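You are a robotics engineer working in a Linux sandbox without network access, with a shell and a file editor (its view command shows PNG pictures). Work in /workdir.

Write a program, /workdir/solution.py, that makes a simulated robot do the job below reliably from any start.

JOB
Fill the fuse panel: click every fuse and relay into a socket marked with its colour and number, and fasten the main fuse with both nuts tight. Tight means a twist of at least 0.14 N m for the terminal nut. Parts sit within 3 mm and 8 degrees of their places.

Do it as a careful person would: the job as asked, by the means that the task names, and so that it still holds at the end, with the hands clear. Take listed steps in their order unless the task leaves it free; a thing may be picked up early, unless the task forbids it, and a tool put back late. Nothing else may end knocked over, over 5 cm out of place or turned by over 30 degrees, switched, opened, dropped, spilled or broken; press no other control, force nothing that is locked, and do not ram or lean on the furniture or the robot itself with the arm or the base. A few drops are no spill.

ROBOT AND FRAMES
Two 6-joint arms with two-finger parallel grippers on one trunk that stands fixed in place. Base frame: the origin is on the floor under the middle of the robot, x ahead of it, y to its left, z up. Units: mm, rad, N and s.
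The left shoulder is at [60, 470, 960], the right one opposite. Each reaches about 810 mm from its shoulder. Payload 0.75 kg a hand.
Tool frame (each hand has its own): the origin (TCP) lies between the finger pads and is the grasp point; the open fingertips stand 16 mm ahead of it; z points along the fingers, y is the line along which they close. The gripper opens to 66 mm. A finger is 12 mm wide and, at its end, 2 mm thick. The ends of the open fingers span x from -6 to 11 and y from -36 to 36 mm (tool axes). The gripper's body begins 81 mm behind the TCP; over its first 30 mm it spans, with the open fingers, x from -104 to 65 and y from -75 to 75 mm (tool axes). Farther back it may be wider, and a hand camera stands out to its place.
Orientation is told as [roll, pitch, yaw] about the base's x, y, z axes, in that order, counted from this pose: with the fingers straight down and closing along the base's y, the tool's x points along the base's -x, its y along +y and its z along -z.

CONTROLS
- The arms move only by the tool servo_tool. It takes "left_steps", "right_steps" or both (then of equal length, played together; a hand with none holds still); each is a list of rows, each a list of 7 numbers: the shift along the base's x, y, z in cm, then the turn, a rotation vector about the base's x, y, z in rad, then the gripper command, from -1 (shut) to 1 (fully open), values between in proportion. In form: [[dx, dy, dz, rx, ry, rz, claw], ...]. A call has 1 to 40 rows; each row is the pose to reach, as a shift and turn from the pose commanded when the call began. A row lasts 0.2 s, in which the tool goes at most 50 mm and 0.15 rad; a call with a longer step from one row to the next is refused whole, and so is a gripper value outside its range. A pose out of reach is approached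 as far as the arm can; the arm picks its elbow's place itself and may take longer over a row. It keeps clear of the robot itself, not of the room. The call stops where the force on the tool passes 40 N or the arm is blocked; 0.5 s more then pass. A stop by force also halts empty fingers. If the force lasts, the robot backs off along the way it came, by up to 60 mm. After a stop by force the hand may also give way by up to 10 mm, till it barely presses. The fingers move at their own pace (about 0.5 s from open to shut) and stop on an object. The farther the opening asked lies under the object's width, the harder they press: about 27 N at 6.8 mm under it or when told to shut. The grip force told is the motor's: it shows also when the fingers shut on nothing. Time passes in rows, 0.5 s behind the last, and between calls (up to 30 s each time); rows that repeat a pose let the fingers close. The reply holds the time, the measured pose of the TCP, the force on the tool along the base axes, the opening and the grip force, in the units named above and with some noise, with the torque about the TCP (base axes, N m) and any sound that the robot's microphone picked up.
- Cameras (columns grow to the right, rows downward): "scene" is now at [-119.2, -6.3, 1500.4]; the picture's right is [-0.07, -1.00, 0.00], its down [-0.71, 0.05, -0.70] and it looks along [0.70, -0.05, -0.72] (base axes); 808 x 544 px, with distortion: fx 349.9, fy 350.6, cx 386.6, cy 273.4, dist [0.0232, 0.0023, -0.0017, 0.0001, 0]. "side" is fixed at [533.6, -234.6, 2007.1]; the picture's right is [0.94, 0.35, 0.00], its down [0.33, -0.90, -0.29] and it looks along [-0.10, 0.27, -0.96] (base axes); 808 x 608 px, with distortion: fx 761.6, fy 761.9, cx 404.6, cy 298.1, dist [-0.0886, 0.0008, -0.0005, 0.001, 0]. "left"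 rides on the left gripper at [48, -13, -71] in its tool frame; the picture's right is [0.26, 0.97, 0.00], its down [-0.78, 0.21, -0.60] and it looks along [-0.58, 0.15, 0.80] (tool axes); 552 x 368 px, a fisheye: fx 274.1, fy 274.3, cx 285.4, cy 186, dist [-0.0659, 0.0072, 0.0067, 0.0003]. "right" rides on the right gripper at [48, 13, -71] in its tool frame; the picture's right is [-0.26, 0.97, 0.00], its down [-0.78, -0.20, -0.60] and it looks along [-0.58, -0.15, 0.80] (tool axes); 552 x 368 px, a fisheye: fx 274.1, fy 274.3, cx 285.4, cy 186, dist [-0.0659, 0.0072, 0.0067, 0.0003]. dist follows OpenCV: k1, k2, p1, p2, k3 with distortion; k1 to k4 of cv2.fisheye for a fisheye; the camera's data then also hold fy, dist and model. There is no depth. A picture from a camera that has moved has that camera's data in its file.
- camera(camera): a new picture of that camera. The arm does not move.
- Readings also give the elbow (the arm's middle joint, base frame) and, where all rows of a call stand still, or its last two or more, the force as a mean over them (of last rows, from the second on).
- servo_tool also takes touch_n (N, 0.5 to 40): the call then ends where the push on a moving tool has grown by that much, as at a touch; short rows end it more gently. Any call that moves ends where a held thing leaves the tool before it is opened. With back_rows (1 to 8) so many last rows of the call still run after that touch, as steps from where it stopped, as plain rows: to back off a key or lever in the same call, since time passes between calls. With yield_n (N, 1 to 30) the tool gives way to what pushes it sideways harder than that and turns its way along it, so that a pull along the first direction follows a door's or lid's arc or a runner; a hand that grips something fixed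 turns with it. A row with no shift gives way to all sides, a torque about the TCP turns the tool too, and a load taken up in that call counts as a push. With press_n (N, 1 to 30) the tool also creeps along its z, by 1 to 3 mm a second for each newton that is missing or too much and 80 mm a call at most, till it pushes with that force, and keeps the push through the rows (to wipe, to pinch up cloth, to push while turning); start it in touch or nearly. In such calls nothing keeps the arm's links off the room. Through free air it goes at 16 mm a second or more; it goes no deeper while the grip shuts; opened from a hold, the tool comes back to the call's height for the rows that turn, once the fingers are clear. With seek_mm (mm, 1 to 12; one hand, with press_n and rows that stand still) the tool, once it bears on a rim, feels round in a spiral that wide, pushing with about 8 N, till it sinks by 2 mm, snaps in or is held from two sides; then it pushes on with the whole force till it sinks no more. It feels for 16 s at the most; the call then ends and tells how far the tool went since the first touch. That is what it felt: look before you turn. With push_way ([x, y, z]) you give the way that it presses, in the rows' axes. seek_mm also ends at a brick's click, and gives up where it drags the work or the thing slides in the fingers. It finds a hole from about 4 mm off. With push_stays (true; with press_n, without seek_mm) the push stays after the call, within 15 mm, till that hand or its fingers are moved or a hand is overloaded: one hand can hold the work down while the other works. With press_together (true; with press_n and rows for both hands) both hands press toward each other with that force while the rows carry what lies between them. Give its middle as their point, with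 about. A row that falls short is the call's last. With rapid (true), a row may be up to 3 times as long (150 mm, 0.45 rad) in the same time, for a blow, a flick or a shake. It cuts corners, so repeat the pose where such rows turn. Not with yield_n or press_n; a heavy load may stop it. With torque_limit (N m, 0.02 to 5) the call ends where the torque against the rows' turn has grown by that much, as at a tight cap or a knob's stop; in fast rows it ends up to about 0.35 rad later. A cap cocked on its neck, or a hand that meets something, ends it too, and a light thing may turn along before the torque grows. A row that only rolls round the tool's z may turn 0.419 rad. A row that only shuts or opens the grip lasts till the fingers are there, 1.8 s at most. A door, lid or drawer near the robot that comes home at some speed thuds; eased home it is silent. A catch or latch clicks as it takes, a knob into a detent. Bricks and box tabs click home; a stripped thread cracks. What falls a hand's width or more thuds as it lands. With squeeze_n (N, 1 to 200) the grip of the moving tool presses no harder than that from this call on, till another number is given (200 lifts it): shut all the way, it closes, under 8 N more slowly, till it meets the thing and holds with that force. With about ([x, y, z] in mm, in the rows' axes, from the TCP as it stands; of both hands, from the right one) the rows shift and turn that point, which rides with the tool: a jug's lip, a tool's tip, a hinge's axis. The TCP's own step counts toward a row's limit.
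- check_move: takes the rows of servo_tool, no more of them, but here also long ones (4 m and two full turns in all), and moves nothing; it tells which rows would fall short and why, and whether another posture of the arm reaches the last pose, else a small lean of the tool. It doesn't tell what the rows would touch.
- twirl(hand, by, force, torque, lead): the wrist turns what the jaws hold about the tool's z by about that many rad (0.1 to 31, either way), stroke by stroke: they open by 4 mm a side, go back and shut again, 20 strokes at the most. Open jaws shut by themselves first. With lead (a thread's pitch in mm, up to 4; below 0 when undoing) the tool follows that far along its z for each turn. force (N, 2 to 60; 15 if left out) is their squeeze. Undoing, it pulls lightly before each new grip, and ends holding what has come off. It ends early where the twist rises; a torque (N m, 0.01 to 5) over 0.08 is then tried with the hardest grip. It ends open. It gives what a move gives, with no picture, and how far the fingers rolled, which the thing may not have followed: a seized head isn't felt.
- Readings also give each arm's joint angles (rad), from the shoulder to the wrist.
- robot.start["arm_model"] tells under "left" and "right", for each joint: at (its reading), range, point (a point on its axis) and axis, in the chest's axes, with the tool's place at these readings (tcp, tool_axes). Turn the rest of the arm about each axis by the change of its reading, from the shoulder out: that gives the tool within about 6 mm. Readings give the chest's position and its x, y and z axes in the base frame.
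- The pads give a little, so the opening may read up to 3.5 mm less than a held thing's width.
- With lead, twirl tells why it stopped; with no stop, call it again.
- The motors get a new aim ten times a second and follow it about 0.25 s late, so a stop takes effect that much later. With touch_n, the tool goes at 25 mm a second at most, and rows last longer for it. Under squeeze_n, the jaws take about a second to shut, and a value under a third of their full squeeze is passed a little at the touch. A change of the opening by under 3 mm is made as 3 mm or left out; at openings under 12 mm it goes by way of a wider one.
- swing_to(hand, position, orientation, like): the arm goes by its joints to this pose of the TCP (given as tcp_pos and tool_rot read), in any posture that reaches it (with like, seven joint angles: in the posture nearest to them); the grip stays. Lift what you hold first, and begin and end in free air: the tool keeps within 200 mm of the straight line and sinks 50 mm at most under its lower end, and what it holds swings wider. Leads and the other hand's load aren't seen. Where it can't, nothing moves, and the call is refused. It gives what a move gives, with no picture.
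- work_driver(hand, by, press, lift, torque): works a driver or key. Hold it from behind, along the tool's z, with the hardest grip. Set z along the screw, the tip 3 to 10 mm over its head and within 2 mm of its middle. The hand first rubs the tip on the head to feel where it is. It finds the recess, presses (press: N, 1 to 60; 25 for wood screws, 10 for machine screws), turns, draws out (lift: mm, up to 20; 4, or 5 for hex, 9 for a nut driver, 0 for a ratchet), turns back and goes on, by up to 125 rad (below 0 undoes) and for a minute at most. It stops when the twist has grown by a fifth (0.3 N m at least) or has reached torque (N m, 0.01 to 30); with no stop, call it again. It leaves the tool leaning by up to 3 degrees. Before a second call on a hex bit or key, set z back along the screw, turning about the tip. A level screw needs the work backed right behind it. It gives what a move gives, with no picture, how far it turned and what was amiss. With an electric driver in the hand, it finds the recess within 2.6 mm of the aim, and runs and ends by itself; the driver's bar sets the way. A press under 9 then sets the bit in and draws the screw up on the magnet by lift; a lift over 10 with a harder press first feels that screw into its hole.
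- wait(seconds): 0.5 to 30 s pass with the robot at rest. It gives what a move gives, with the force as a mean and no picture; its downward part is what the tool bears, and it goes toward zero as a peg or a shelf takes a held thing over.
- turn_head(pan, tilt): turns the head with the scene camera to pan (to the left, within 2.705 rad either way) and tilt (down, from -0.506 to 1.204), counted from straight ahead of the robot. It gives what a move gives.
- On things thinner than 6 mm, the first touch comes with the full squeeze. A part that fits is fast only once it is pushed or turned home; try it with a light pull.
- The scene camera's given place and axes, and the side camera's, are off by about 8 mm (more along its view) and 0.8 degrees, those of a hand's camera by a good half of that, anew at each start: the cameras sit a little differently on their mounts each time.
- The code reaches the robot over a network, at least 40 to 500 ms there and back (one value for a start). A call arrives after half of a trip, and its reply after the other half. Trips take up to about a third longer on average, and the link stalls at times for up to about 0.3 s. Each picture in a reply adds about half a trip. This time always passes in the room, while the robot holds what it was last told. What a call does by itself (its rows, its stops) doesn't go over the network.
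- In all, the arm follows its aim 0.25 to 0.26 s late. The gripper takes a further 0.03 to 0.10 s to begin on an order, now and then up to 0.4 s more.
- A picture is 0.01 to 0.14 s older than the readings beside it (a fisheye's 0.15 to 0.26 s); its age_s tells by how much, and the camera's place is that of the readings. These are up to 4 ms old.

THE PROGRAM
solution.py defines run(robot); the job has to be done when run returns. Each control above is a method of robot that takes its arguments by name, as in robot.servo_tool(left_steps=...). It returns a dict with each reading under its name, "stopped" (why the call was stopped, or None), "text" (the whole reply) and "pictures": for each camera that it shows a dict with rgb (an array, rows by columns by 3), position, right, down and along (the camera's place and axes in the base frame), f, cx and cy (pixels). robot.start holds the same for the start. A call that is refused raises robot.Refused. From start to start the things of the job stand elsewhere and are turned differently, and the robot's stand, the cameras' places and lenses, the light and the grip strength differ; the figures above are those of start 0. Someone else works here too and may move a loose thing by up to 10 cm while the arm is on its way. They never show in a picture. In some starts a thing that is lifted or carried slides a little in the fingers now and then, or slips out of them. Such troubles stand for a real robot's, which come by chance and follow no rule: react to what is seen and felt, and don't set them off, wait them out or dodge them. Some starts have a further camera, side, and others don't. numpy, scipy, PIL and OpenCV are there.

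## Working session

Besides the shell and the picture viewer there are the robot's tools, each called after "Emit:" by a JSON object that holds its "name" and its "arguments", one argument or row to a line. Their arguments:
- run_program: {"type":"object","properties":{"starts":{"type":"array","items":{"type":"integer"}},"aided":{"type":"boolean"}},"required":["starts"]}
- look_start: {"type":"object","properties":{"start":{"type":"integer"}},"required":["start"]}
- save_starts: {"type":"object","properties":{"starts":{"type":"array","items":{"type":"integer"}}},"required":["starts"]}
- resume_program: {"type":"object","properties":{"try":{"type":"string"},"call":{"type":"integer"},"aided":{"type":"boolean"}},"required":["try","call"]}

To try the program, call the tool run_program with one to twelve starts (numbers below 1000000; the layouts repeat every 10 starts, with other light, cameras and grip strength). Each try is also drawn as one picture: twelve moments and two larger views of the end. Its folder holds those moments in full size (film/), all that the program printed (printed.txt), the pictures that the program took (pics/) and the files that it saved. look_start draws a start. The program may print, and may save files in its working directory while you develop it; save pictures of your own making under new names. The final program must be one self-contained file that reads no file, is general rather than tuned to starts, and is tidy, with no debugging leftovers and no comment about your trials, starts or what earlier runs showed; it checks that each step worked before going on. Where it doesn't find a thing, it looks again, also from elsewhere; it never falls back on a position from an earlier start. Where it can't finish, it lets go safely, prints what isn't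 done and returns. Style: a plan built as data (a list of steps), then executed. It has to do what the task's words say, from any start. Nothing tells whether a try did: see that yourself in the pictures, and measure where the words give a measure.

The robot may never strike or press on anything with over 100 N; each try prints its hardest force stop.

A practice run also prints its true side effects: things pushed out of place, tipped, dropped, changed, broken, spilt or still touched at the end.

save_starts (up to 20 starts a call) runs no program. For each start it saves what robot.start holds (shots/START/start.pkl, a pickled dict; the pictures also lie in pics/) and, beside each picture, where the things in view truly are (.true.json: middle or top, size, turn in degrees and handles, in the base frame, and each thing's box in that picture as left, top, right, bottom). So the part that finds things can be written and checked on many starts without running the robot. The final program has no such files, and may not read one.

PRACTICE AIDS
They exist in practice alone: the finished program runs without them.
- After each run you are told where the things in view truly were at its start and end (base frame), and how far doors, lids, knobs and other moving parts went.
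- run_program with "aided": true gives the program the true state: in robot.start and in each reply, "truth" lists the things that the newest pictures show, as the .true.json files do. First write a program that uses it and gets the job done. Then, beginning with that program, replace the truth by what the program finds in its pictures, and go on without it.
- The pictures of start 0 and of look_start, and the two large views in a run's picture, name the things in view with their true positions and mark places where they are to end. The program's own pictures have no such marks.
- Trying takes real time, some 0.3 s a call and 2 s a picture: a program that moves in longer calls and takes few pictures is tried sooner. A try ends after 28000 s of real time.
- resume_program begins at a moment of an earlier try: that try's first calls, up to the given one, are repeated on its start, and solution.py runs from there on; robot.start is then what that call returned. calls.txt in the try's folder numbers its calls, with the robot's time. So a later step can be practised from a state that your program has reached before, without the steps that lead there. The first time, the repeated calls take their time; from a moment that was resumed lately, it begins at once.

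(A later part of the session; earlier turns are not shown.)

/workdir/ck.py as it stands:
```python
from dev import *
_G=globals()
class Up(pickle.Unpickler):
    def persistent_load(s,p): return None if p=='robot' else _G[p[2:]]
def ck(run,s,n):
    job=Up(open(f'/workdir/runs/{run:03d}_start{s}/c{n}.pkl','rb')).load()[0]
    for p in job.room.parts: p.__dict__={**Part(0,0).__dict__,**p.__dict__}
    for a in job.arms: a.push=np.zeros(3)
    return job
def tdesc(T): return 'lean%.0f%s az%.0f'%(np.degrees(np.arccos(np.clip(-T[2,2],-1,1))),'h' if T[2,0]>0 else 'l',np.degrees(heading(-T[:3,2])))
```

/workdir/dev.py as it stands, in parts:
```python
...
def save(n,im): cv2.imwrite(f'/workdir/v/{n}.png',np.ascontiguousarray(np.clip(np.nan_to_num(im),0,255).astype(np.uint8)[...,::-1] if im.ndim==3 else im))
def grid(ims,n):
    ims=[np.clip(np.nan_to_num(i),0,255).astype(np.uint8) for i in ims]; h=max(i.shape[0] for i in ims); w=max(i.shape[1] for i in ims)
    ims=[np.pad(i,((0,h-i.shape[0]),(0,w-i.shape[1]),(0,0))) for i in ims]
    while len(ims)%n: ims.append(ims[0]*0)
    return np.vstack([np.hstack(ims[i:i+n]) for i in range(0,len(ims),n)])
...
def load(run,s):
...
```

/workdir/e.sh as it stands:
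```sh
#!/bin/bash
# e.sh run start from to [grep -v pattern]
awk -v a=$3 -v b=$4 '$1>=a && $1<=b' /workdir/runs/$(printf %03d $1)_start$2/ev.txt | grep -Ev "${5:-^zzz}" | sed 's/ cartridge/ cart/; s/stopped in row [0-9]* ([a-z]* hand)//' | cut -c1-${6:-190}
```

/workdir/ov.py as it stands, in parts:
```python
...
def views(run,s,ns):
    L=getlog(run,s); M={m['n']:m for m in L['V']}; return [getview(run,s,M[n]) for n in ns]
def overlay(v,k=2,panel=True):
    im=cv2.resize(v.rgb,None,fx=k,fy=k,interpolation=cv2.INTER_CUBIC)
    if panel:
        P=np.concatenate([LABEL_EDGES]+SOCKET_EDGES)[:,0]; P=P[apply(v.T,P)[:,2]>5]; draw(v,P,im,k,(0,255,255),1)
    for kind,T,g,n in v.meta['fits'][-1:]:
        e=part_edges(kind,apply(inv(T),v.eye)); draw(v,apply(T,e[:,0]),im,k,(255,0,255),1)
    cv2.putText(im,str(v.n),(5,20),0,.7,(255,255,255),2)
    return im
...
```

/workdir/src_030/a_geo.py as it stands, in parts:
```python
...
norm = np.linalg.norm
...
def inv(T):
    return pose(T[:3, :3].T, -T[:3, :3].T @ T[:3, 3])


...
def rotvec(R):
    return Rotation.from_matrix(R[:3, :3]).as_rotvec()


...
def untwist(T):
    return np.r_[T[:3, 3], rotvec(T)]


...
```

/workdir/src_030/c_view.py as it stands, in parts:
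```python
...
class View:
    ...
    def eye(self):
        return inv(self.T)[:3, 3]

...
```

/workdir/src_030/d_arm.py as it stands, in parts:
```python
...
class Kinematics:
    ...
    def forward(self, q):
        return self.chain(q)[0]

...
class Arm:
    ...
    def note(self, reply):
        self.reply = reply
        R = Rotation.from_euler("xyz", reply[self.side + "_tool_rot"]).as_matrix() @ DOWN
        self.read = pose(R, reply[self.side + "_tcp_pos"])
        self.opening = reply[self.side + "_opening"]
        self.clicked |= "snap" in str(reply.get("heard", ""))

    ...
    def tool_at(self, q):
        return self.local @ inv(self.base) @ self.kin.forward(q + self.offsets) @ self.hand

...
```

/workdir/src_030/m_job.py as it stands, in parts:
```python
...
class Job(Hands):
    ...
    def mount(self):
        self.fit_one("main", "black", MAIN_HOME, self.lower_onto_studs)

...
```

View /workdir/v/o1.png

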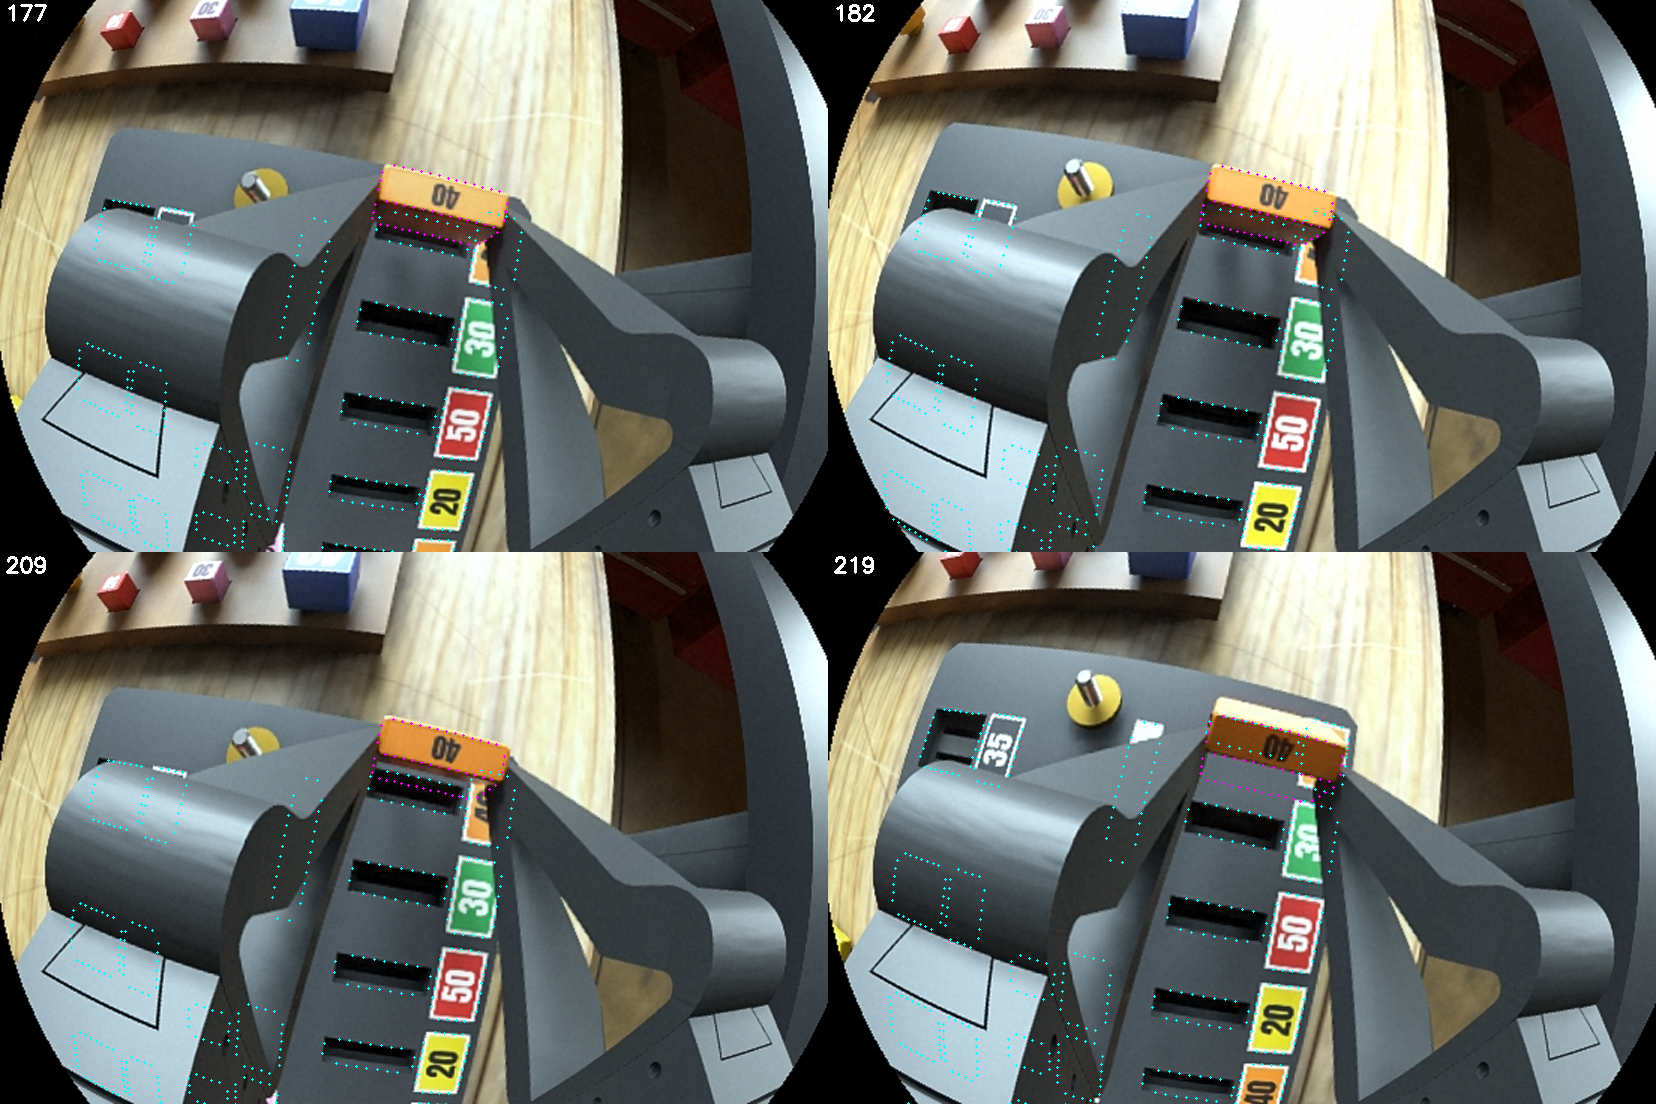

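```bash
cd /workdir; cat > t72.py <<'E'
from ck import *
import sys,glob
for s in (40,41,43,45,47,48):
    L=pickle.load(open(f'runs/030_start{s}/log.pkl','rb'))
    log={c['n']:c for c in L['log']}
    # latency: 2-row grip calls following a servo call
    dts=[];mv=[]
    for c in L['log']:
        p=log.get(c['n']-1)
        if c['name']=='swing_to' and p and 't' in p['r']: dts.append(c['r']['t']-p['r']['t'])
    ns=sorted(int(f.split('/c')[-1][:-4]) for f in glob.glob(f'runs/030_start{s}/c*.pkl'))
    job=ck(30,s,ns[5])
    print(s,'swing dt %.2f'%np.median(dts))
    for arm in job.arms:
        R=[]
        for q,cam,root in arm.sightings:
            arm.local=np.eye(4); tool=arm.tool_at(q); x=untwist(inv(tool)@cam@inv(arm.mount)); R.append(np.r_[x[:3],np.degrees(x[3:]),norm(root@x)])
        R=np.array(R); 
        for m in L['V']:
            p=log.get(m['n']-1)
            if m['h']==arm.side and p and p['name']=='servo_tool': mv.append(norm(arm.kin.forward(m['q'])[:3,3]-p['r'][arm.side+'_tcp_pos']))
        print('  ',arm.side,len(R),'rms',np.sqrt((R**2).mean(0)).round(2),'off',np.degrees(arm.offsets).round(1),'hand',untwist(arm.hand).round(3),'mount',(untwist(arm.mount@inv(arm.given_mount))*[1,1,1,57,57,57]).round(1))
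    print('   moved after reply',np.percentile(mv,[50,90,99]).round(2))
E
python3 t72.py; grep -n "def fit_held" -A42 src/h_look.py; cat src/e_panel.py
```

```text
40 swing dt 1.00
   left 18 rms [0.44 0.46 0.3  0.11 0.12 0.11 1.78] off [-0.3 -0.1 -0.   2.9 -0.1  0.8] hand [ 1.202  1.254 -0.101  0.003 -0.001  0.   ] mount [-6.3 -1.4  3.2  0.1 -0.4  0.6]
   right 17 rms [0.53 0.31 0.42 0.08 0.16 0.08 1.83] off [-0.  -0.  -0.4 -2.3 -0.7 -0.8] hand [-1.089  0.367 -0.637 -0.001  0.    -0.   ] mount [-5.6  0.5 10.9  0.2 -0.5  0.3]
   moved after reply [2.09 3.69 4.26]
41 swing dt 1.00
   left 17 rms [0.5  0.33 0.44 0.16 0.17 0.11 2.19] off [ 0.1  0.1 -0.5 -3.5  3.3  0.2] hand [ 0.824 -0.765  0.311 -0.002 -0.001  0.   ] mount [ 5.8  2.7 -1.4  0.3 -0.1 -0.2]
   right 18 rms [0.4  0.49 0.35 0.11 0.11 0.12 1.74] off [ 0.6  0.4 -0.5 -3.  -0.7 -1.2] hand [ 2.217  0.465 -1.129 -0.004 -0.    -0.   ] mount [-2.2 -3.5  6.2  0.2 -0.3  0.2]
   moved after reply [2.06 3.   3.77]
43 swing dt 0.90
   left 15 rms [1.02 0.56 0.57 0.17 0.22 0.17 3.02] off [ 0.2  0.2  0.  -1.4  2.2 -0.2] hand [ 1.341  0.477 -0.129 -0.    -0.001 -0.   ] mount [-3.7  5.2 -2.5 -0.3 -0.6 -0.5]
   right 16 rms [0.48 0.48 0.53 0.12 0.11 0.07 2.04] off [-0.5 -0.1 -0.1  2.4 -1.6  1.7] hand [ 0.524  1.744 -1.163  0.     0.002  0.   ] mount [-2.1 -0.9  1.8 -0.2  0.1  0.2]
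   moved after reply [1.77 3.3  3.76]
45 swing dt 1.20
   left 22 rms [0.58 0.59 0.47 0.15 0.12 0.21 1.8 ] off [-0.3 -0.4 -0.3  0.5  0.3 -2.2] hand [ 0.517 -0.569 -0.672  0.003 -0.001 -0.   ] mount [ 1.5 -1.8 -2.3  0.4 -0.3  0. ]
   right 19 rms [0.57 0.46 0.4  0.1  0.14 0.11 1.73] off [ 0.7 -0.1  0.  -1.  -1.2 -3.5] hand [ 1.751  0.009 -0.516 -0.001  0.001 -0.001] mount [-2.8  2.5  3.2  0.3 -0.3  0.2]
   moved after reply [1.66 2.11 2.74]
47 swing dt 0.80
   left 26 rms [1.33 1.59 1.52 0.43 0.22 0.31 7.7 ] off [ 1.  -0.5  0.  -1.7 -0.6  1.7] hand [-0.421  1.982 -0.597  0.007 -0.     0.   ] mount [-2.7 -1.2 -1.7 -0.2  0.1  0.3]
   right 22 rms [0.99 0.91 1.47 0.25 0.24 0.23 5.92] off [ 0.3  0.2 -0.4 -4.7  1.1  0.4] hand [-0.113 -0.881 -0.932  0.    -0.001  0.   ] mount [-0.6 -5.3  7.4 -0.1  0.1 -0. ]
   moved after reply [1.47 2.94 3.38]
48 swing dt 0.90
   left 17 rms [0.47 0.53 0.63 0.11 0.16 0.14 3.23] off [ 0.3 -0.2  0.1  0.1  0.6  1.1] hand [ 0.076  0.657 -0.452  0.004  0.     0.   ] mount [-3.5 -4.8  4.5  0.5 -0.4 -0.4]
   right 15 rms [0.79 0.66 0.7  0.18 0.18 0.22 4.12] off [-0.1  0.2 -0.  -0.6 -1.3 -2.7] hand [ 1.078 -1.07  -0.875 -0.004 -0.001 -0.001] mount [-2.5  5.   6.2  0.1 -0.4  0.1]
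   moved after reply [1.44 2.07 2.61]
153:def fit_held(part, view, solids, trust):
154-    """The pose of a part in the fingers. A picture tells little of its distance: that share of a change is taken."""
155-    ray, T = FINGERTIP - view.mount[:3, 3], view.tool @ part.H
156-    frame = view.tool @ pose(ry(np.arctan2(ray[0], ray[2])), FINGERTIP)
157-    found, fit = fit_part(part.kind, T, [view], solids, frame, HELD_DOUBT)
158-    if fit.support < 0.6:
159-        turns = [a * EY for a in np.linspace(-0.9, 0.9, 7)] + [a * frame[:3, :3].T @ T[:3, 2] for a in (-0.8, 0.8)]
160-        slid = max((fit_part(part.kind, frame @ pose(rot(turn)) @ inv(frame) @ T, [view], solids, frame, SLID_DOUBT)
161-                    for turn in turns), key=lambda found: found[1].good)
162-        if slid[1].support > fit.support + 0.2 and slid[1].good > fit.good:
163-            return slid
164-    across, _, along = fit.X[:3, 3]
165-    return shift(frame[:3, 2] * along * (min(0.8, trust + 0.15 * abs(across)) - 1)) @ found, fit
166-
167-
168-def overturned(part, T):
169-    body = SOLIDS[part.kind][0].T
170-    return T @ body @ pose(rx(np.pi)) @ inv(body)
171-
172-
173-def upside_down(part, T, views, solids):
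174-    """Whether a cartridge shows its number on the end that was taken for its foot, or none on the other."""
175-    votes = 0
176-    for view, (end, sign) in itertools.product(views, ((T, 1), (overturned(part, T), -1))):
177-        P = apply(end, ground(*[np.linspace(-4, 4, 12)] * 2, BODY[part.kind][2]).reshape(-1, 3))
178-        values = sample(view.grey(), view.pixels(P[in_sight(view.eye, P, solids) & past_fingers(view, P)]))
179-        if unit(view.eye - P[0]) @ end[:3, 2] > 0.45 and (values < GLARE).sum() > 100:
180-            spread = np.subtract(*np.nanpercentile(values, (90, 10)))
181-            votes += sign * (int(spread > 1.0) - int(spread < 0.45))
182-    return votes < 0
183-
184-
185-def blobs(views, room, colour, masks, most=14):
186-    """Places on the bench where this colour shows, the likeliest first."""
187-    found = []
188-    for view, known in zip(views, masks):
189-        patch = ((likeness(view, colour) > 0.5) & known).astype(np.uint8)
190-        depth = cv2.distanceTransform(cv2.morphologyEx(patch, cv2.MORPH_CLOSE, np.ones((5, 5), np.uint8)), cv2.DIST_L2, 3)
191-        depth = cv2.GaussianBlur(depth, (0, 0), 1.5)
192-        for row, column in np.argwhere((depth > 2.2) & (depth == ndimage.maximum_filter(depth, 17))):
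193-            ray = view.ray(column, row)
194-            P = view.eye + ray * ((np.arange(36, BENCH, -2.0) - view.eye[2]) / min(ray[2], -0.01))[:, None]
195-            p = P[np.argmax(P[:, 2] < room.height(P) + 10)]
# ----------------------------------------------------------------------------------------------
# Finding the panel, and calibrating an arm on its labels.
# ----------------------------------------------------------------------------------------------

def find_panel(view):
    """The panel's pose in the base frame from an overview picture, with a score from 0 to 1."""
    step = 2.0
    xs, ys = np.arange(250, 850, step), np.arange(-450, 600, step)
    grey = np.sqrt(view.rgb.max(2) + 8)
    best = (-1.0, None)
    for z in (830, 790, 870):
        top = np.nan_to_num(sample(grey, view.pixels(ground(xs, ys, z))), nan=8.0)
        top = cv2.GaussianBlur(top, (0, 0), 1.0) - cv2.GaussianBlur(top, (0, 0), 9.0)
        for yaw in np.radians(np.arange(-24, 25, 3)):
            P = ground(np.arange(-42, 43) * step, np.arange(-62, 63) * step, 0) @ rz(yaw)
            pattern = np.zeros(P.shape[:2], np.float32)
            for x, y, length, width in LABELS:
                pattern[(np.abs(P[..., 0] - x) < length / 2) & (np.abs(P[..., 1] - y) < width / 2)] = 1
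            pattern = cv2.GaussianBlur(pattern, (0, 0), 1.5) - cv2.GaussianBlur(pattern, (0, 0), 9.0)
            scores = cv2.matchTemplate(top, pattern, cv2.TM_CCOEFF_NORMED)
            i, j = np.unravel_index(scores.argmax(), scores.shape)
            score = scores[i, j] - 0.08 * (z != 830)
            if score > best[0]:
                best = (score, pose(rz(yaw), (xs[i + 42], ys[j + 62], z)))
    return best


def fit_panel(arm, view, sigma, solids=(), wide=False):
    """Fits the panel to a hand camera's picture; the correction is a motion in the tool's frame."""
    edges, T = np.concatenate([LABEL_EDGES] + SOCKET_EDGES), inv(arm.mount)
    at, n = normals(view, view.T, edges)
    resolved = ((view.pixels(edges[:, 0] + edges[:, 2]) - at) * n).sum(1) > 0.7
    use = resolved & in_sight(view.eye, edges[:, 0], solids, 1.5)
    edges = moved(inv(view.tool), edges)
    sights = [(view, view.grey(), T, edges[use])]
    if not wide:
        return align(sights, sigma, reaches=(3, 2, 1.5))
    rough = [(view, view.grey(1.5), T, edges[:len(LABEL_EDGES):2])]
    best = None
    for seed in range(6):
        fit = align(sights, 2 * np.asarray(sigma), search(rough, sigma, seed, count=4000))
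        if best is None or fit.good > best.good:
            best = fit
        if best.support > 0.7:
            break
    return best


def root_of(information, sigma):
    """Square root of the information that is left once an error of `sigma` is allowed for."""
    covariance = np.linalg.inv(information + 1e-6 * np.diag(1 / np.square(sigma))) + np.diag(np.square(sigma))
    return np.linalg.cholesky(np.linalg.inv(covariance)).T


def record_sighting(arm, view, fit):
    camera = view.tool @ inv(fit.X) @ arm.mount
    arm.sightings.append((view.q, camera, root_of(fit.information, [0.3] * 3 + [0.0015] * 3)))


def fit_fingers(arm, views):
    """Finds the camera's place on the gripper from the fingers' outline, in pictures with changing background."""
    sights = []
    for opening in sorted({round(view.opening / 10) for view in views}):
        group = [view for view in views if round(view.opening / 10) == opening]
        mean = np.mean([view.rgb.mean(2) for view in group], 0)
        image = -cv2.GaussianBlur(np.sqrt(mean + 8), (0, 0), 0.6)
        sights.append((group[0], image, inv(arm.given_mount), finger_edges(np.mean([view.opening for view in group]))))
    sigma = [5.0] * 3 + [0.008] * 3
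    fit = max((align(sights, sigma, search(sights, sigma, seed, gap=3.0, cap=1.5), floor=0.2) for seed in range(4)),
              key=lambda fit: fit.good)
    arm.finger_fit = (inv(fit.X) @ arm.given_mount, root_of(fit.information, [0.1] * 3 + [0.001] * 3))
```

```bash
cd /workdir; cat > t73.py <<'E'
from ck import *
import sys,glob
for s in (40,45,47):
    L=pickle.load(open(f'runs/030_start{s}/log.pkl','rb'))
    log={c['n']:c for c in L['log']}
    ns=sorted(int(f.split('/c')[-1][:-4]) for f in glob.glob(f'runs/030_start{s}/c*.pkl'))
    job=ck(30,s,ns[5]); print(s)
    k=0
    for m in L['V'][10:]:
        arm=job.arms[m['h']=='right']; p=log.get(m['n']-1); nx=log.get(m['n']+1)
        if p and p['name']=='servo_tool':
            T=arm.kin.forward(m['q']); arm.note(p['r']); d=T[:3,3]-arm.read[:3,3]; rows=np.array(p['args'][arm.side+'_steps'])
            last=10*(rows[-1,:3]-rows[-3,:3]) if len(rows)>2 else 0*d
            print('  ',m['n'],arm.side,len(rows),'d',d.round(1),'tool',(d@T[:3,:3]).round(1),'rot',np.degrees(rotvec(T@inv(arm.read))).round(2),'last',last.round(0))
            k+=1
            if k>13: break
E
python3 t73.py; head -c 1500 runs/030_start47/calls.txt; sed -n 165,185p runs/030_start47/calls.txt | cut -c1-100
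```

```text
40
   30 right 27 d [3.5 1.7 0.9] tool [ 3.6 -0.9  1.6] rot [-0.08  0.04  0.09] last [-12.  24.  -6.]
   33 right 7 d [1.9 2.8 1.6] tool [2.9 0.6 2.2] rot [ 0.06  0.08 -0.13] last [  2.  -2. -37.]
   36 right 8 d [2.8 1.9 2. ] tool [ 3.4 -0.6  2. ] rot [-0.1  -0.05  0.06] last [  0.   1. -30.]
   39 right 7 d [1.2 2.5 1.8] tool [3.  0.8 1.1] rot [ 0.04  0.01 -0.03] last [  2.   1. -37.]
   41 right 23 d [ 1.4 -0.  -1.5] tool [ 0.1 -1.1  1.8] rot [-0.07 -0.06 -0.04] last [ -4.  -2. -29.]
   43 right 24 d [1.9 2.6 1.7] tool [3.4 0.4 1.1] rot [-0.02  0.05 -0.08] last [ 5. -1.  2.]
   46 right 7 d [3.  1.5 1.8] tool [ 3.1 -0.7  2. ] rot [-0.04 -0.05  0.01] last [  2.  -2. -38.]
   48 right 6 d [3.  3.4 1.5] tool [ 4.3 -1.6  1.3] rot [ 0.33 -0.08  0.08] last [18. -5.  0.]
   50 right 8 d [3.4 1.  2. ] tool [ 3.3 -1.3  1.9] rot [-0.06 -0.04 -0.18] last [-11.   6.  11.]
   52 right 9 d [2.7 2.3 0.8] tool [ 3.4 -0.8  0.8] rot [-0.    0.13  0.03] last [ 9. -5.  9.]
   54 right 7 d [3.5 1.1 1.3] tool [ 3.3 -1.5  1.4] rot [-0.03 -0.05 -0.05] last [-8.  4.  3.]
   56 right 4 d [ 3.2 -0.   0.9] tool [ 2.8 -1.1  1.4] rot [-0.17  0.01 -0.07] last [-27.  -3.  -5.]
   58 right 8 d [3.3 2.3 1.8] tool [ 4.  -1.2  1.4] rot [0.1  0.05 0.01] last [ 29. -14.  14.]
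   60 right 5 d [2.8 1.6 1.3] tool [ 3.1 -0.6  1.3] rot [-0.04  0.13 -0.02] last [-15. -13.  26.]
45
   31 right 28 d [-1.6 -0.4 -0.3] tool [-1.5 -0.  -0.7] rot [ 0.03 -0.15  0.13] last [-14.  24.  -6.]
   34 right 6 d [-0.9 -0.  -1. ] tool [-1.1 -0.8  0.1] rot [ 0.04 -0.01  0.04] last [  2.  -1. -39.]
   37 right 8 d [-1.  -0.2 -0.8] tool [-1.1 -0.2 -0.5] rot [-0.11 -0.16  0.15] last [  0.   2. -31.]
   40 right 6 d [-1.4 -0.5 -0.8] tool [-1.4 -1.  -0.2] rot [ 0.03 -0.01  0.15] last [ 2.  4. -3.]
   43 right 7 d [-1.6 -0.6 -0.9] tool [-1.9 -0.2 -0.5] rot [-0.16 -0.21  0.26] last [-2. -0.  1.]
   45 right 23 d [-1.4  1.1  0.6] tool [-1.3  1.3  0.5] rot [-0.05 -0.12 -0.11] last [  0.  -0. -40.]
   47 right 23 d [-1.1  0.  -0.6] tool [-1.1  0.1 -0.7] rot [-0.06 -0.1   0.12] last [  2.  -1. -37.]
   49 right 18 d [-1.   1.4  0.5] tool [-1.2  1.3 -0. ] rot [-0.01 -0.08  0.01] last [ 5. -4.  8.]
   51 right 5 d [-0.7  2.   0.9] tool [-1.6  1.6  0.2] rot [ 0.06 -0.28 -0.09] last [-5. -6.  1.]
   53 right 20 d [-1.3 -0.1 -0.2] tool [-1.3 -0.1 -0.4] rot [-0.22 -0.21  0.11] last [1. 0. 2.]
   55 right 5 d [-0.9 -0.4 -0.5] tool [-1.   0.5 -0.3] rot [-0.03 -0.38  0.02] last [-8.  6. -1.]
   57 right 6 d [-1.4 -0.4 -0.7] tool [-1.5 -0.3 -0.5] rot [ 0.06 -0.02  0.15] last [-22. -20.  -9.]
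   59 right 6 d [-0.9  0.5 -1.2] tool [-1.3 -0.7  0.4] rot [ 0.09 -0.02  0.07] last [37.  1.  4.]
   61 right 5 d [-1.3 -0.5 -1.1] tool [-1.8  0.1 -0.2] rot [-0.07 -0.03  0.05] last [-13. -12.  28.]
47
   31 right 8 d [2.5 0.2 0.9] tool [1.4 2.3 0.5] rot [ 0.04 -0.19 -0.11] last [  3.  -2. -36.]
   34 right 8 d [ 2.3 -0.9  1.1] tool [1.8 1.9 0.7] rot [-0.12 -0.18 -0.15] last [  0.  -0. -34.]
   37 right 6 d [2.4 0.2 0.9] tool [1.4 2.2 0.1] rot [ 0.   -0.15 -0.09] last [2. 5. 3.]
   40 right 7 d [ 2.7 -0.8  0.8] tool [1.9 2.2 0.5] rot [-0.18 -0.19 -0.07] last [-2. -0.  1.]
   42 right 22 d [ 0.  -0.6 -0.8] tool [1.  0.1 0. ] rot [-0.18 -0.06  0.11] last [  2.  -1. -41.]
   44 right 24 d [ 2.8 -1.3  1.1] tool [2.1 2.1 1.3] rot [-0.17 -0.22 -0.12] last [  2.  -2. -37.]
   46 right 7 d [ 2.4 -0.4  0.8] tool [ 2.   1.7 -0. ] rot [-0.06 -0.22 -0.04] last [9. 3. 5.]
   49 right 7 d [ 2.3 -0.1  1.1] tool [ 1.4  2.1 -0. ] rot [ 0.02 -0.21 -0.17] last [  2.  -1. -34.]
   51 right 4 d [2.4 0.  0.6] tool [1.1 2.2 0.1] rot [-0.13 -0.25 -0.13] last [ -5. -10.   1.]
   54 right 2 d [ 2.  -1.4  0.8] tool [2.1 1.4 0.4] rot [-0.23 -0.23 -0.09] last [ 0. -0.  0.]
   56 right 4 d [ 2.2 -2.   0.5] tool [2.4 1.6 1. ] rot [-0.29 -0.15 -0.15] last [-32.  -5.  -7.]
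   58 right 8 d [ 2.5 -1.1  0.8] tool [1.9 2.  0.7] rot [-0.1  -0.23 -0.05] last [ 32. -14.   6.]
   60 right 5 d [ 2.6 -1.   0.7] tool [2.  2.  0.4] rot [-0.24 -0.16 -0.16] last [-17.  -4.  30.]
   63 right 7 d [ 2.7 -0.1  1.1] tool [1.7 2.3 0.4] rot [-0.02 -0.21 -0.09] last [ 2. -2.  2.]
1 0.8 s swing_to
2 3.0 s servo_tool
3 3.8 s swing_to
4 5.4 s servo_tool
5 5.5 s camera
6 8.9 s servo_tool
7 9.0 s camera
8 17.6 s servo_tool
9 17.7 s camera
10 23.6 s servo_tool
11 23.6 s camera
12 29.5 s servo_tool
13 29.6 s camera
14 38.0 s servo_tool
15 38.1 s camera
16 47.2 s servo_tool
17 48.8 s servo_tool
18 48.9 s camera
19 58.0 s servo_tool
20 60.4 s servo_tool
21 60.5 s camera
22 64.7 s servo_tool
23 64.8 s camera
24 68.2 s servo_tool
25 68.2 s camera
26 74.3 s servo_tool
27 80.7 s servo_tool
28 80.7 s camera
29 90.1 s servo_tool
30 92.2 s servo_tool
31 92.3 s camera
32 101.3 s servo_tool
33 103.5 s servo_tool
34 103.6 s camera
35 112.7 s servo_tool
36 114.5 s servo_tool
37 114.5 s camera
38 123.8 s servo_tool
39 125.7 s servo_tool
40 125.8 s camera
41 131.2 s servo_tool
42 131.2 s camera
43 137.7 s servo_tool
44 137.8 s camera
45 140.1 s servo_tool
46 140.2 s camera
47 149.6 s servo_tool
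48 151.6 s servo_tool
49 151.7 s camera
50 154.1 s servo_tool
51 154.1 s camera
52 163.1 s servo_tool
53 164.4 s servo_tool
54 164.4 s camera
55 166.0 s servo_tool
56 166.0 s camera
57 168.4 s servo_tool
58 168.5 s camera
59 170.4 s servo_tool
60 170.5 s camera
61 179.4 s servo_tool
62 181.3 s servo_tool
63 181.4 s camera
64 183.9 s servo_tool
65 184.0 s camera
66 186.2 s servo_tool
67 186.3 s camera
68 187.8 s servo_tool
69 187.8 s camera
70 189.9 s servo_tool
71 190.0 s camera
72 191.5 s servo_tool
73 191.6 s camera
74 194.1 s servo_tool
75 194.2 s camera
76 199.1 s servo_tool
77 165 357.4 s camera
166 393.1 s servo_tool
167 396.7 s servo_tool
168 396.7 s camera
169 398.1 s servo_tool
170 398.1 s camera
171 399.7 s servo_tool
172 400.9 s servo_tool
173 402.7 s servo_tool
174 402.8 s camera
175 408.2 s servo_tool
176 409.2 s servo_tool
177 409.2 s camera
178 411.0 s servo_tool
179 420.3 s servo_tool
180 421.1 s swing_to
181 422.7 s servo_tool
182 422.7 s camera
183 423.9 s servo_tool
184 424.9 s servo_tool
185 425.0 s camera
```

```bash
cd /workdir; cat > t74.py <<'E'
from ck import *
import sys,glob
for s in (40,41,43,45,47,48):
    L=pickle.load(open(f'runs/030_start{s}/log.pkl','rb'))
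    log={c['n']:c for c in L['log']}
    ns=sorted(int(f.split('/c')[-1][:-4]) for f in glob.glob(f'runs/030_start{s}/c*.pkl'))
    job=ck(30,s,ns[5]); print(s, [k for k in log[L['V'][5]['n']]['r']])
    for arm in job.arms:
        A=[];B=[];Rr=[];last=[]
        for m in L['V']:
            p=log.get(m['n']-1)
            if m['h']==arm.side and p and p['name']=='servo_tool' and arm.side+'_steps' in p['args']:
                C=arm.kin.forward(m['q'])@arm.given_mount; arm.note(p['r']); T=arm.read
                A.append(np.c_[T[:3,:3],np.eye(3)]); B.append(C[:3,3]-T[:3,3]); Rr.append(rotvec(inv(T)@C@inv(arm.given_mount)))
        A=np.concatenate(A);B=np.concatenate(B); x=np.linalg.lstsq(A,B,rcond=None)[0]; r=(B-A@x).reshape(-1,3)
        print('  ',arm.side,len(r),'m',x[:3].round(2),'given',arm.given_mount[:3,3].round(2),'b',x[3:].round(2),'res',r.std(0).round(2),'rot mean',np.degrees(np.mean(Rr,0)).round(2),'sd',np.degrees(np.std(Rr,0)).round(2))
E
python3 t74.py
```

```text
40 ['stopped', 'taken']
   left 193 m [ 48.09 -12.71 -70.97] given [ 48.54 -11.71 -71.07] b [-0.5   1.05  0.3 ] res [0.21 0.19 0.36] rot mean [-0.05 -0.02  0.02] sd [0.07 0.06 0.06]
   right 110 m [ 48.    12.67 -71.04] given [ 46.36  13.41 -72.05] b [1.56 0.61 0.93] res [0.21 0.2  0.35] rot mean [-0.   -0.    0.02] sd [0.06 0.05 0.05]
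41 ['stopped', 'taken']
   left 183 m [ 48.05 -12.7  -70.95] given [ 48.21 -14.14 -71.4 ] b [-0.1  -1.19  0.26] res [0.2  0.22 0.36] rot mean [ 0.14 -0.03  0.05] sd [0.09 0.09 0.07]
   right 93 m [ 48.01  12.73 -70.97] given [ 49.68  12.97 -71.97] b [-1.5   0.35  0.94] res [0.22 0.27 0.35] rot mean [ 0.11 -0.07  0.01] sd [0.13 0.09 0.09]
43 ['stopped', 'taken']
   left 259 m [ 48.03 -12.71 -70.88] given [ 49.05 -12.5  -71.2 ] b [-1.18  0.36  0.34] res [0.22 0.22 0.41] rot mean [-0.02  0.03  0.01] sd [0.07 0.08 0.07]
   right 148 m [ 48.03  12.79 -71.04] given [ 47.48  14.07 -71.9 ] b [0.67 1.63 0.99] res [0.21 0.21 0.28] rot mean [-0.05  0.04  0.03] sd [0.07 0.05 0.04]
45 ['stopped', 'taken']
   left 209 m [ 48.04 -12.73 -70.9 ] given [ 47.61 -13.6  -71.26] b [ 0.19 -0.86  0.21] res [0.24 0.19 0.33] rot mean [-0.03 -0.01  0.02] sd [0.07 0.06 0.07]
   right 116 m [ 48.    12.73 -70.9 ] given [ 49.2   12.62 -71.64] b [-1.12 -0.11  0.72] res [0.23 0.25 0.43] rot mean [ 0.05  0.02 -0.09] sd [0.07 0.09 0.07]
47 ['stopped', 'taken']
   left 391 m [ 48.07 -12.73 -70.95] given [ 47.8  -11.86 -71.08] b [0.34 0.75 0.2 ] res [0.19 0.17 0.22] rot mean [-0.14  0.08  0.  ] sd [0.09 0.08 0.05]
   right 174 m [ 48.05  12.71 -70.85] given [ 47.14  11.92 -71.51] b [ 0.97 -0.56  0.76] res [0.2  0.2  0.25] rot mean [-0.18  0.14 -0.07] sd [0.1  0.08 0.05]
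48 ['stopped', 'taken']
   left 190 m [ 48.07 -12.74 -70.92] given [ 47.23 -12.45 -71.23] b [0.96 0.17 0.2 ] res [0.2  0.2  0.34] rot mean [ 0.08 -0.06 -0.  ] sd [0.08 0.08 0.06]
   right 98 m [ 48.03  12.71 -70.97] given [ 48.11  11.53 -71.7 ] b [ 0.18 -1.22  0.77] res [0.19 0.2  0.29] rot mean [ 0.09 -0.1   0.05] sd [0.07 0.07 0.06]
```

```bash
cd /workdir; ./e.sh 30 43 1311 1400 '^zzz' 170 | head -40; echo; ./e.sh 30 43 1540 1600 '^zzz' 170 | tail -22; echo; ./e.sh 30 47 1720 1830 '^zzz' 170
```

```text
1311 2676 STEP fasten nut 2
1311 2676 pick brass nut right 20 79,-213,-0 lean36h az-140 sl41 -> 5,-98,13 lean36h az-120 last
1314 2685 track brass nut 35/44 -1.9,-0.9,-1.1 0.0,-0.0,3.0 panel 40/46 1.9,0.2,1.5
1316 2687 track brass nut 41/44 -0.1,0.0,-0.8 -0.0,-0.0,0.0 
1318 2690 grip op 18.3 F 33.3 78.4,-213.5,-3.2
1320 2692 gauge brass nut 29/37 d-1.3 n1 -1.8,-0.1,-2.1 0.1,0.4,0.1 op 18.3 panel 33/38 0.6,-0.1,0.0
1323 2696 gauge brass nut 30/37 d0.2 n1 -0.1,-0.1,-0.0 -0.0,0.1,0.0 op 18.3 panel 132/176 3.0,-0.1,2.1
1326 2716 press brass nut lean38h az-120 1.1,-1.7,7.1 -0.1,-0.3,-0.0 => 2.7,-0.4,4.0 2.1,-1.7,0.4   F -4,-4,10 
1327 2716 gauge brass nut 29/36 d1.1 n1 -0.1,-0.1,0.2 -0.0,0.3,0.0 op 18.3 panel 125/166 -0.0,0.1,0.4
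1327 2716 LIFTOFF brass nut
1329 2718 gauge brass nut 28/37 d-0.1 n1 0.0,0.2,-0.0 0.0,0.1,-0.1 op 18.3 panel 115/163 0.1,0.1,-0.2
1332 2721 gauge brass nut 29/37 d-0.4 n1 0.0,-0.0,-0.0 -0.0,0.0,-0.0 op 18.3 panel 133/180 2.7,-0.1,2.2
1335 2741 press brass nut lean37h az-121 0.1,-1.7,8.2 -0.1,-0.1,-0.1 => 3.4,0.8,4.1 1.5,-1.7,-0.2   F -3,-3,10 
1336 2741 gauge brass nut 31/36 d1.1 n1 -0.1,-0.2,0.2 -0.0,0.4,0.0 op 18.3 panel 119/163 0.3,0.1,0.3
1336 2741 LIFTOFF brass nut
1338 2743 gauge brass nut 31/36 d0.7 n1 -0.0,-0.0,0.2 0.0,0.3,0.0 op 18.3 panel 116/162 0.2,0.2,-0.2
1341 2746 gauge brass nut 31/36 d0.4 n1 -0.1,-0.0,0.0 0.1,0.3,0.1 op 18.3 panel 122/169 2.9,0.0,2.3
1344 2766 press brass nut lean36h az-122 -0.2,-4.0,5.4 -0.1,0.0,0.2 => -1.5,-2.3,2.7 1.4,-1.8,-0.3   F -6,-1,7 
1345 2766 gauge brass nut 30/37 d-1.4 n1 0.1,0.2,-0.2 0.1,0.2,0.0 op 18.3 panel 136/174 0.1,0.1,0.0
1347 2786 press brass nut lean39h az-123 -1.6,0.5,3.7 1.7,-1.9,-0.3 => -1.1,-2.4,2.7 3.2,-4.2,-0.6   F 10,7,7 
1348 2786 gauge brass nut 31/37 d-1.2 n1 0.1,0.0,-0.2 0.1,0.2,0.1 op 18.3 panel 138/179 -0.0,-0.0,0.1
1348 2786 LIFTOFF brass nut
1350 2788 gauge brass nut 31/37 d-1.0 n1 0.0,0.0,-0.3 0.0,0.1,0.0 op 18.3 panel 147/193 0.1,-0.0,-0.2
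1353 2791 gauge brass nut 33/37 d-0.7 n1 0.1,-0.0,-0.1 0.1,0.3,0.1 op 18.3 panel 123/167 2.8,0.1,2.0
1356 2812 press brass nut lean35h az-121 1.5,-0.4,7.4 0.3,0.1,-0.2 => 6.3,-0.5,3.4 1.2,-1.0,-0.0   F -14,-11,10 
1357 2812 gauge brass nut 35/37 d-0.0 n1 0.1,-0.1,0.0 -0.0,0.2,0.0 op 18.3 panel 120/162 0.4,-0.1,0.4
1357 2812 LIFTOFF brass nut
1359 2814 gauge brass nut 33/37 d-0.3 n1 -0.0,0.0,-0.1 0.1,0.3,0.1 op 18.3 panel 115/163 0.1,0.0,-0.1
1362 2816 gauge brass nut 34/37 d-0.1 n1 0.1,-0.0,0.0 0.0,0.1,0.0 op 18.3 panel 122/166 3.0,0.1,2.1
1365 2828 press brass nut lean34h az-121 -2.2,-4.5,6.4 -0.3,-0.0,-0.1 => -8.2,-7.9,-1.6 1.2,-0.8,0.2   F -5,-3,0 sank
1366 2828 gauge brass nut 32/37 d-0.4 n1 0.0,0.0,-0.1 -0.0,0.0,-0.0 op 18.3 panel 116/157 -0.1,0.1,0.2
1366 2828 LIFTOFF brass nut
1368 2830 gauge brass nut 29/37 d-0.7 n1 0.1,0.0,-0.2 0.1,0.1,0.0 op 18.3 panel 136/180 0.2,0.1,-0.1
1371 2833 gauge brass nut 33/37 d-0.3 n1 -0.0,-0.0,-0.1 0.0,0.1,0.0 op 18.3 panel 125/167 3.0,0.2,2.2
1374 2854 press brass nut lean35h az-120 2.1,2.6,8.2 -0.2,-0.4,0.4 => 2.5,1.8,3.7 1.6,-1.8,2.3   F -10,-7,5 
1375 2854 gauge brass nut 34/37 d0.1 n1 0.1,-0.1,0.0 0.0,0.2,0.0 op 18.3 panel 118/156 0.1,-0.3,0.1
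1375 2854 LIFTOFF brass nut
1377 2856 gauge brass nut 33/37 d-0.1 n1 0.0,0.0,-0.0 0.0,0.1,0.0 op 18.3 panel 122/169 0.6,0.1,0.0
1380 2858 gauge brass nut 31/37 d-0.4 n1 0.0,0.0,-0.1 0.0,-0.0,0.0 op 18.3 panel 126/167 2.8,0.1,2.3
1383 2879 press brass nut lean36h az-120 0.4,-1.8,8.7 -0.1,-0.3,0.1 => 4.3,-2.3,3.9 2.3,-2.4,2.1   F -3,-0,3 

1551 3312 gauge brass nut 28/41 d-1.1 n1 0.1,0.0,-0.3 -0.1,-0.1,-0.1 op 18.3 panel 126/168 0.2,0.0,-0.2
1554 3315 gauge brass nut 30/41 d-0.5 n1 0.2,-0.0,-0.0 -0.1,0.0,-0.1 op 18.3 panel 121/169 2.9,0.2,2.1
1557 3335 press brass nut lean33h az-120 -2.6,-6.1,6.1 -0.3,0.1,0.1 => -0.8,-4.0,1.9 1.5,-0.8,1.3   F -8,-5,6 
1558 3335 gauge brass nut 27/39 d0.6 n1 -0.9,-0.1,-0.2 -0.1,-0.0,-0.0 op 18.3 panel 110/150 0.3,-0.1,0.3
1558 3335 release brass nut 3.9,-99.8,14.8 -0.9,-2.3,151.2
1558 3335 stroke z14.4 27/39 tw0.06 op 18.3 7.1,-95.0,20.4 F 12,8,-1
1560 3338 strokes right lean43l az-0 11 31
1567 3353 stroke z12.9 24/79 tw0.01 op 18.7 5.9,-95.7,28.8 F -8,-8,2
1569 3354 TROUBLE the panel has moved under the hand
1569 3354 BACKOFF op 30.8
1571 3357 FAILED fasten nut 2 the panel has moved under the hand
1571 3357 STEP fasten nut 2
1571 3357 strokes right lean43l az-0 11 31
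1575 3362 TROUBLE the panel has moved under the hand
1575 3362 BACKOFF op 30.8
1577 3365 FAILED fasten nut 2 the panel has moved under the hand
1577 3365 STEP fasten nut 2
1577 3365 strokes right lean43l az-0 11 31
1581 3369 TROUBLE the panel has moved under the hand
1581 3369 BACKOFF op 30.8
1583 3372 FAILED fasten nut 2 the panel has moved under the hand
1583 3372 STEP clear the hands away

1720 3629 STEP fasten nut 1
1720 3629 pick brass nut right 20 163,-194,-1 lean42h az-155 sl25 -> 5,-48,13 lean42h az-105 last
1723 3639 track brass nut 39/44 2.5,4.8,-0.9 0.0,0.0,-2.8 
1725 3640 track brass nut 33/44 0.3,-0.2,-1.3 0.0,0.0,0.0 
1727 3643 grip op 18.6 F 29.2 168.0,-188.8,-8.1
1729 3645 gauge brass nut 32/42 d-2.9 n1 -1.2,0.1,-3.3 0.1,0.1,0.1 op 18.6 
1733 3657 gauge brass nut 31/39 d1.4 n1 -0.3,-0.1,0.1 -0.1,-0.3,-0.0 op 18.6 panel 127/187 2.0,-1.4,2.6
1736 3662 press brass nut lean43h az-104 0.3,0.3,7.7 0.8,0.5,-0.1 => -3.1,2.4,1.0 0.8,0.5,0.6   F -3,-4,1 sank
1737 3662 gauge brass nut 25/41 d1.4 n1 -0.1,-0.1,0.2 -0.1,-0.3,0.0 op 18.6 panel 127/180 1.4,0.9,-0.3
1737 3662 release brass nut 3.9,-46.0,13.2 0.3,0.5,-14.5
1737 3662 stroke z12.1 25/41 tw-0.03 op 18.6 5.3,-41.1,19.2 F -0,-1,-2
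1739 3665 strokes left lean23l az-0 16 31
1745 3676 TROUBLE the fingers closed to 5 mm on the nut
1745 3676 BACKOFF op 5.1
1746 3677 stroke z13.4 22/70 tw-0.01 op 5.1 7.0,-49.2,17.9 F -1,1,-2
1748 3680 FAILED fasten nut 1 the fingers closed to 5 mm on the nut
1748 3680 STEP fasten nut 2
1748 3680 pick brass nut right 20 172,-248,-6 lean36h az-165 sl26 -> 5,-98,13 lean36h az-105 last
1751 3690 track brass nut 41/44 -0.1,-0.4,0.3 0.1,0.0,-0.1 
1753 3691 track brass nut 41/44 -1.1,-1.0,-0.3 0.1,0.0,-0.0 
1756 3695 grip op 18.6 F 29.2 170.5,-249.8,-5.5
1758 3697 gauge brass nut 31/39 d-3.0 n1 -0.7,-0.1,-2.9 0.0,0.3,0.0 op 18.6 
1762 3708 gauge brass nut 28/38 d0.2 n1 -0.1,0.0,-0.0 -0.0,-0.2,-0.0 op 18.6 panel 161/161 -1.7,1.7,-0.7
1765 3729 press brass nut lean38h az-102 -3.3,0.3,10.1 -0.3,-0.2,1.1 => -3.1,-0.2,-2.3 2.5,-0.8,2.9   F 7,3,8 
1766 3729 gauge brass nut 28/39 d0.1 n1 0.2,-0.1,0.2 -0.0,-0.0,-0.0 op 18.6 panel 134/134 -0.1,-0.6,-0.7
1766 3729 release brass nut 5.5,-97.3,11.0 -1.2,-3.8,167.7
1766 3729 stroke z10.9 28/39 tw-0.12 op 18.6 5.8,-96.0,21.0 F 4,6,-3
1768 3732 strokes right lean39l az-0 14 31
1775 3747 stroke z12.8 49/70 tw-0.02 op 18.6 10.0,-102.5,27.2 F -3,-8,1
1779 3752 TROUBLE the fingers closed to 0 mm on the nut
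1779 3752 BACKOFF op 0.0
1780 3753 stroke z14.0 47/75 tw-0.15 op 0.0 9.4,-106.1,31.6 F 5,4,-2
1782 3756 FAILED fasten nut 2 the fingers closed to 0 mm on the nut
1782 3756 STEP fasten nut 1
1782 3756 strokes left lean23l az-0 16 31
1788 3767 TROUBLE the fingers closed to 0 mm on the nut
1788 3767 BACKOFF op 0.0
1789 3768 stroke z12.4 18/72 tw0.04 op 0.0 5.7,-48.5,21.3 F -7,5,-1
1791 3771 FAILED fasten nut 1 the fingers closed to 0 mm on the nut
1791 3771 STEP fasten nut 2
1791 3771 strokes right lean39l az-0 14 31
1799 3787 stroke z12.6 35/68 tw-0.06 op 18.4 3.4,-99.2,23.2 F -2,-7,-1
1804 3795 STOP : the held thing left the tool; the commanded pose is now the measured one
1805 3796 TROUBLE the right arm was stopped: : the held thing left the tool; the commanded pose is now the measured one
1805 3796 BACKOFF op 0.0
1806 3797 stroke z12.4 40/65 tw-0.01 op 0.0 5.5,-100.1,33.8 F 0,0,-2
1808 3799 FAILED fasten nut 2 the right arm was stopped: : the held thing left the tool; the commanded pose is now the measured one
1808 3799 STEP fasten nut 1
1808 3799 strokes left lean23l az-0 16 31
1814 3810 TROUBLE the fingers closed to 5 mm on the nut
1814 3810 BACKOFF op 5.1
1815 3811 stroke z13.3 16/72 tw0.11 op 5.1 7.8,-49.3,18.6 F -1,2,2
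1817 3814 FAILED fasten nut 1 the fingers closed to 5 mm on the nut
1817 3814 STEP fasten nut 2
1817 3814 strokes right lean39l az-0 14 31
1825 3830 stroke z10.4 37/80 tw-0.07 op 18.6 9.5,-102.7,23.6 F -3,-8,-1
1830 3838 stroke z13.7 56/79 tw-0.05 op 18.6 8.6,-98.8,27.3 F 0,-3,-0
```

```bash
cd /workdir; python3 - <<'E'
from ov import *
V=views(30,43,[1332,1568])+views(30,47,[1733,1744])
save('o1',grid([overlay(v,1.5) for v in V],2))
E
```

```text
Traceback (most recent call last):
  File "<stdin>", line 2, in <module>
  File "/workdir/ov.py", line 12, in views
    L=getlog(run,s); M={m['n']:m for m in L['V']}; return [getview(run,s,M[n]) for n in ns]
                                                                         ~^^^
KeyError: 1568
```

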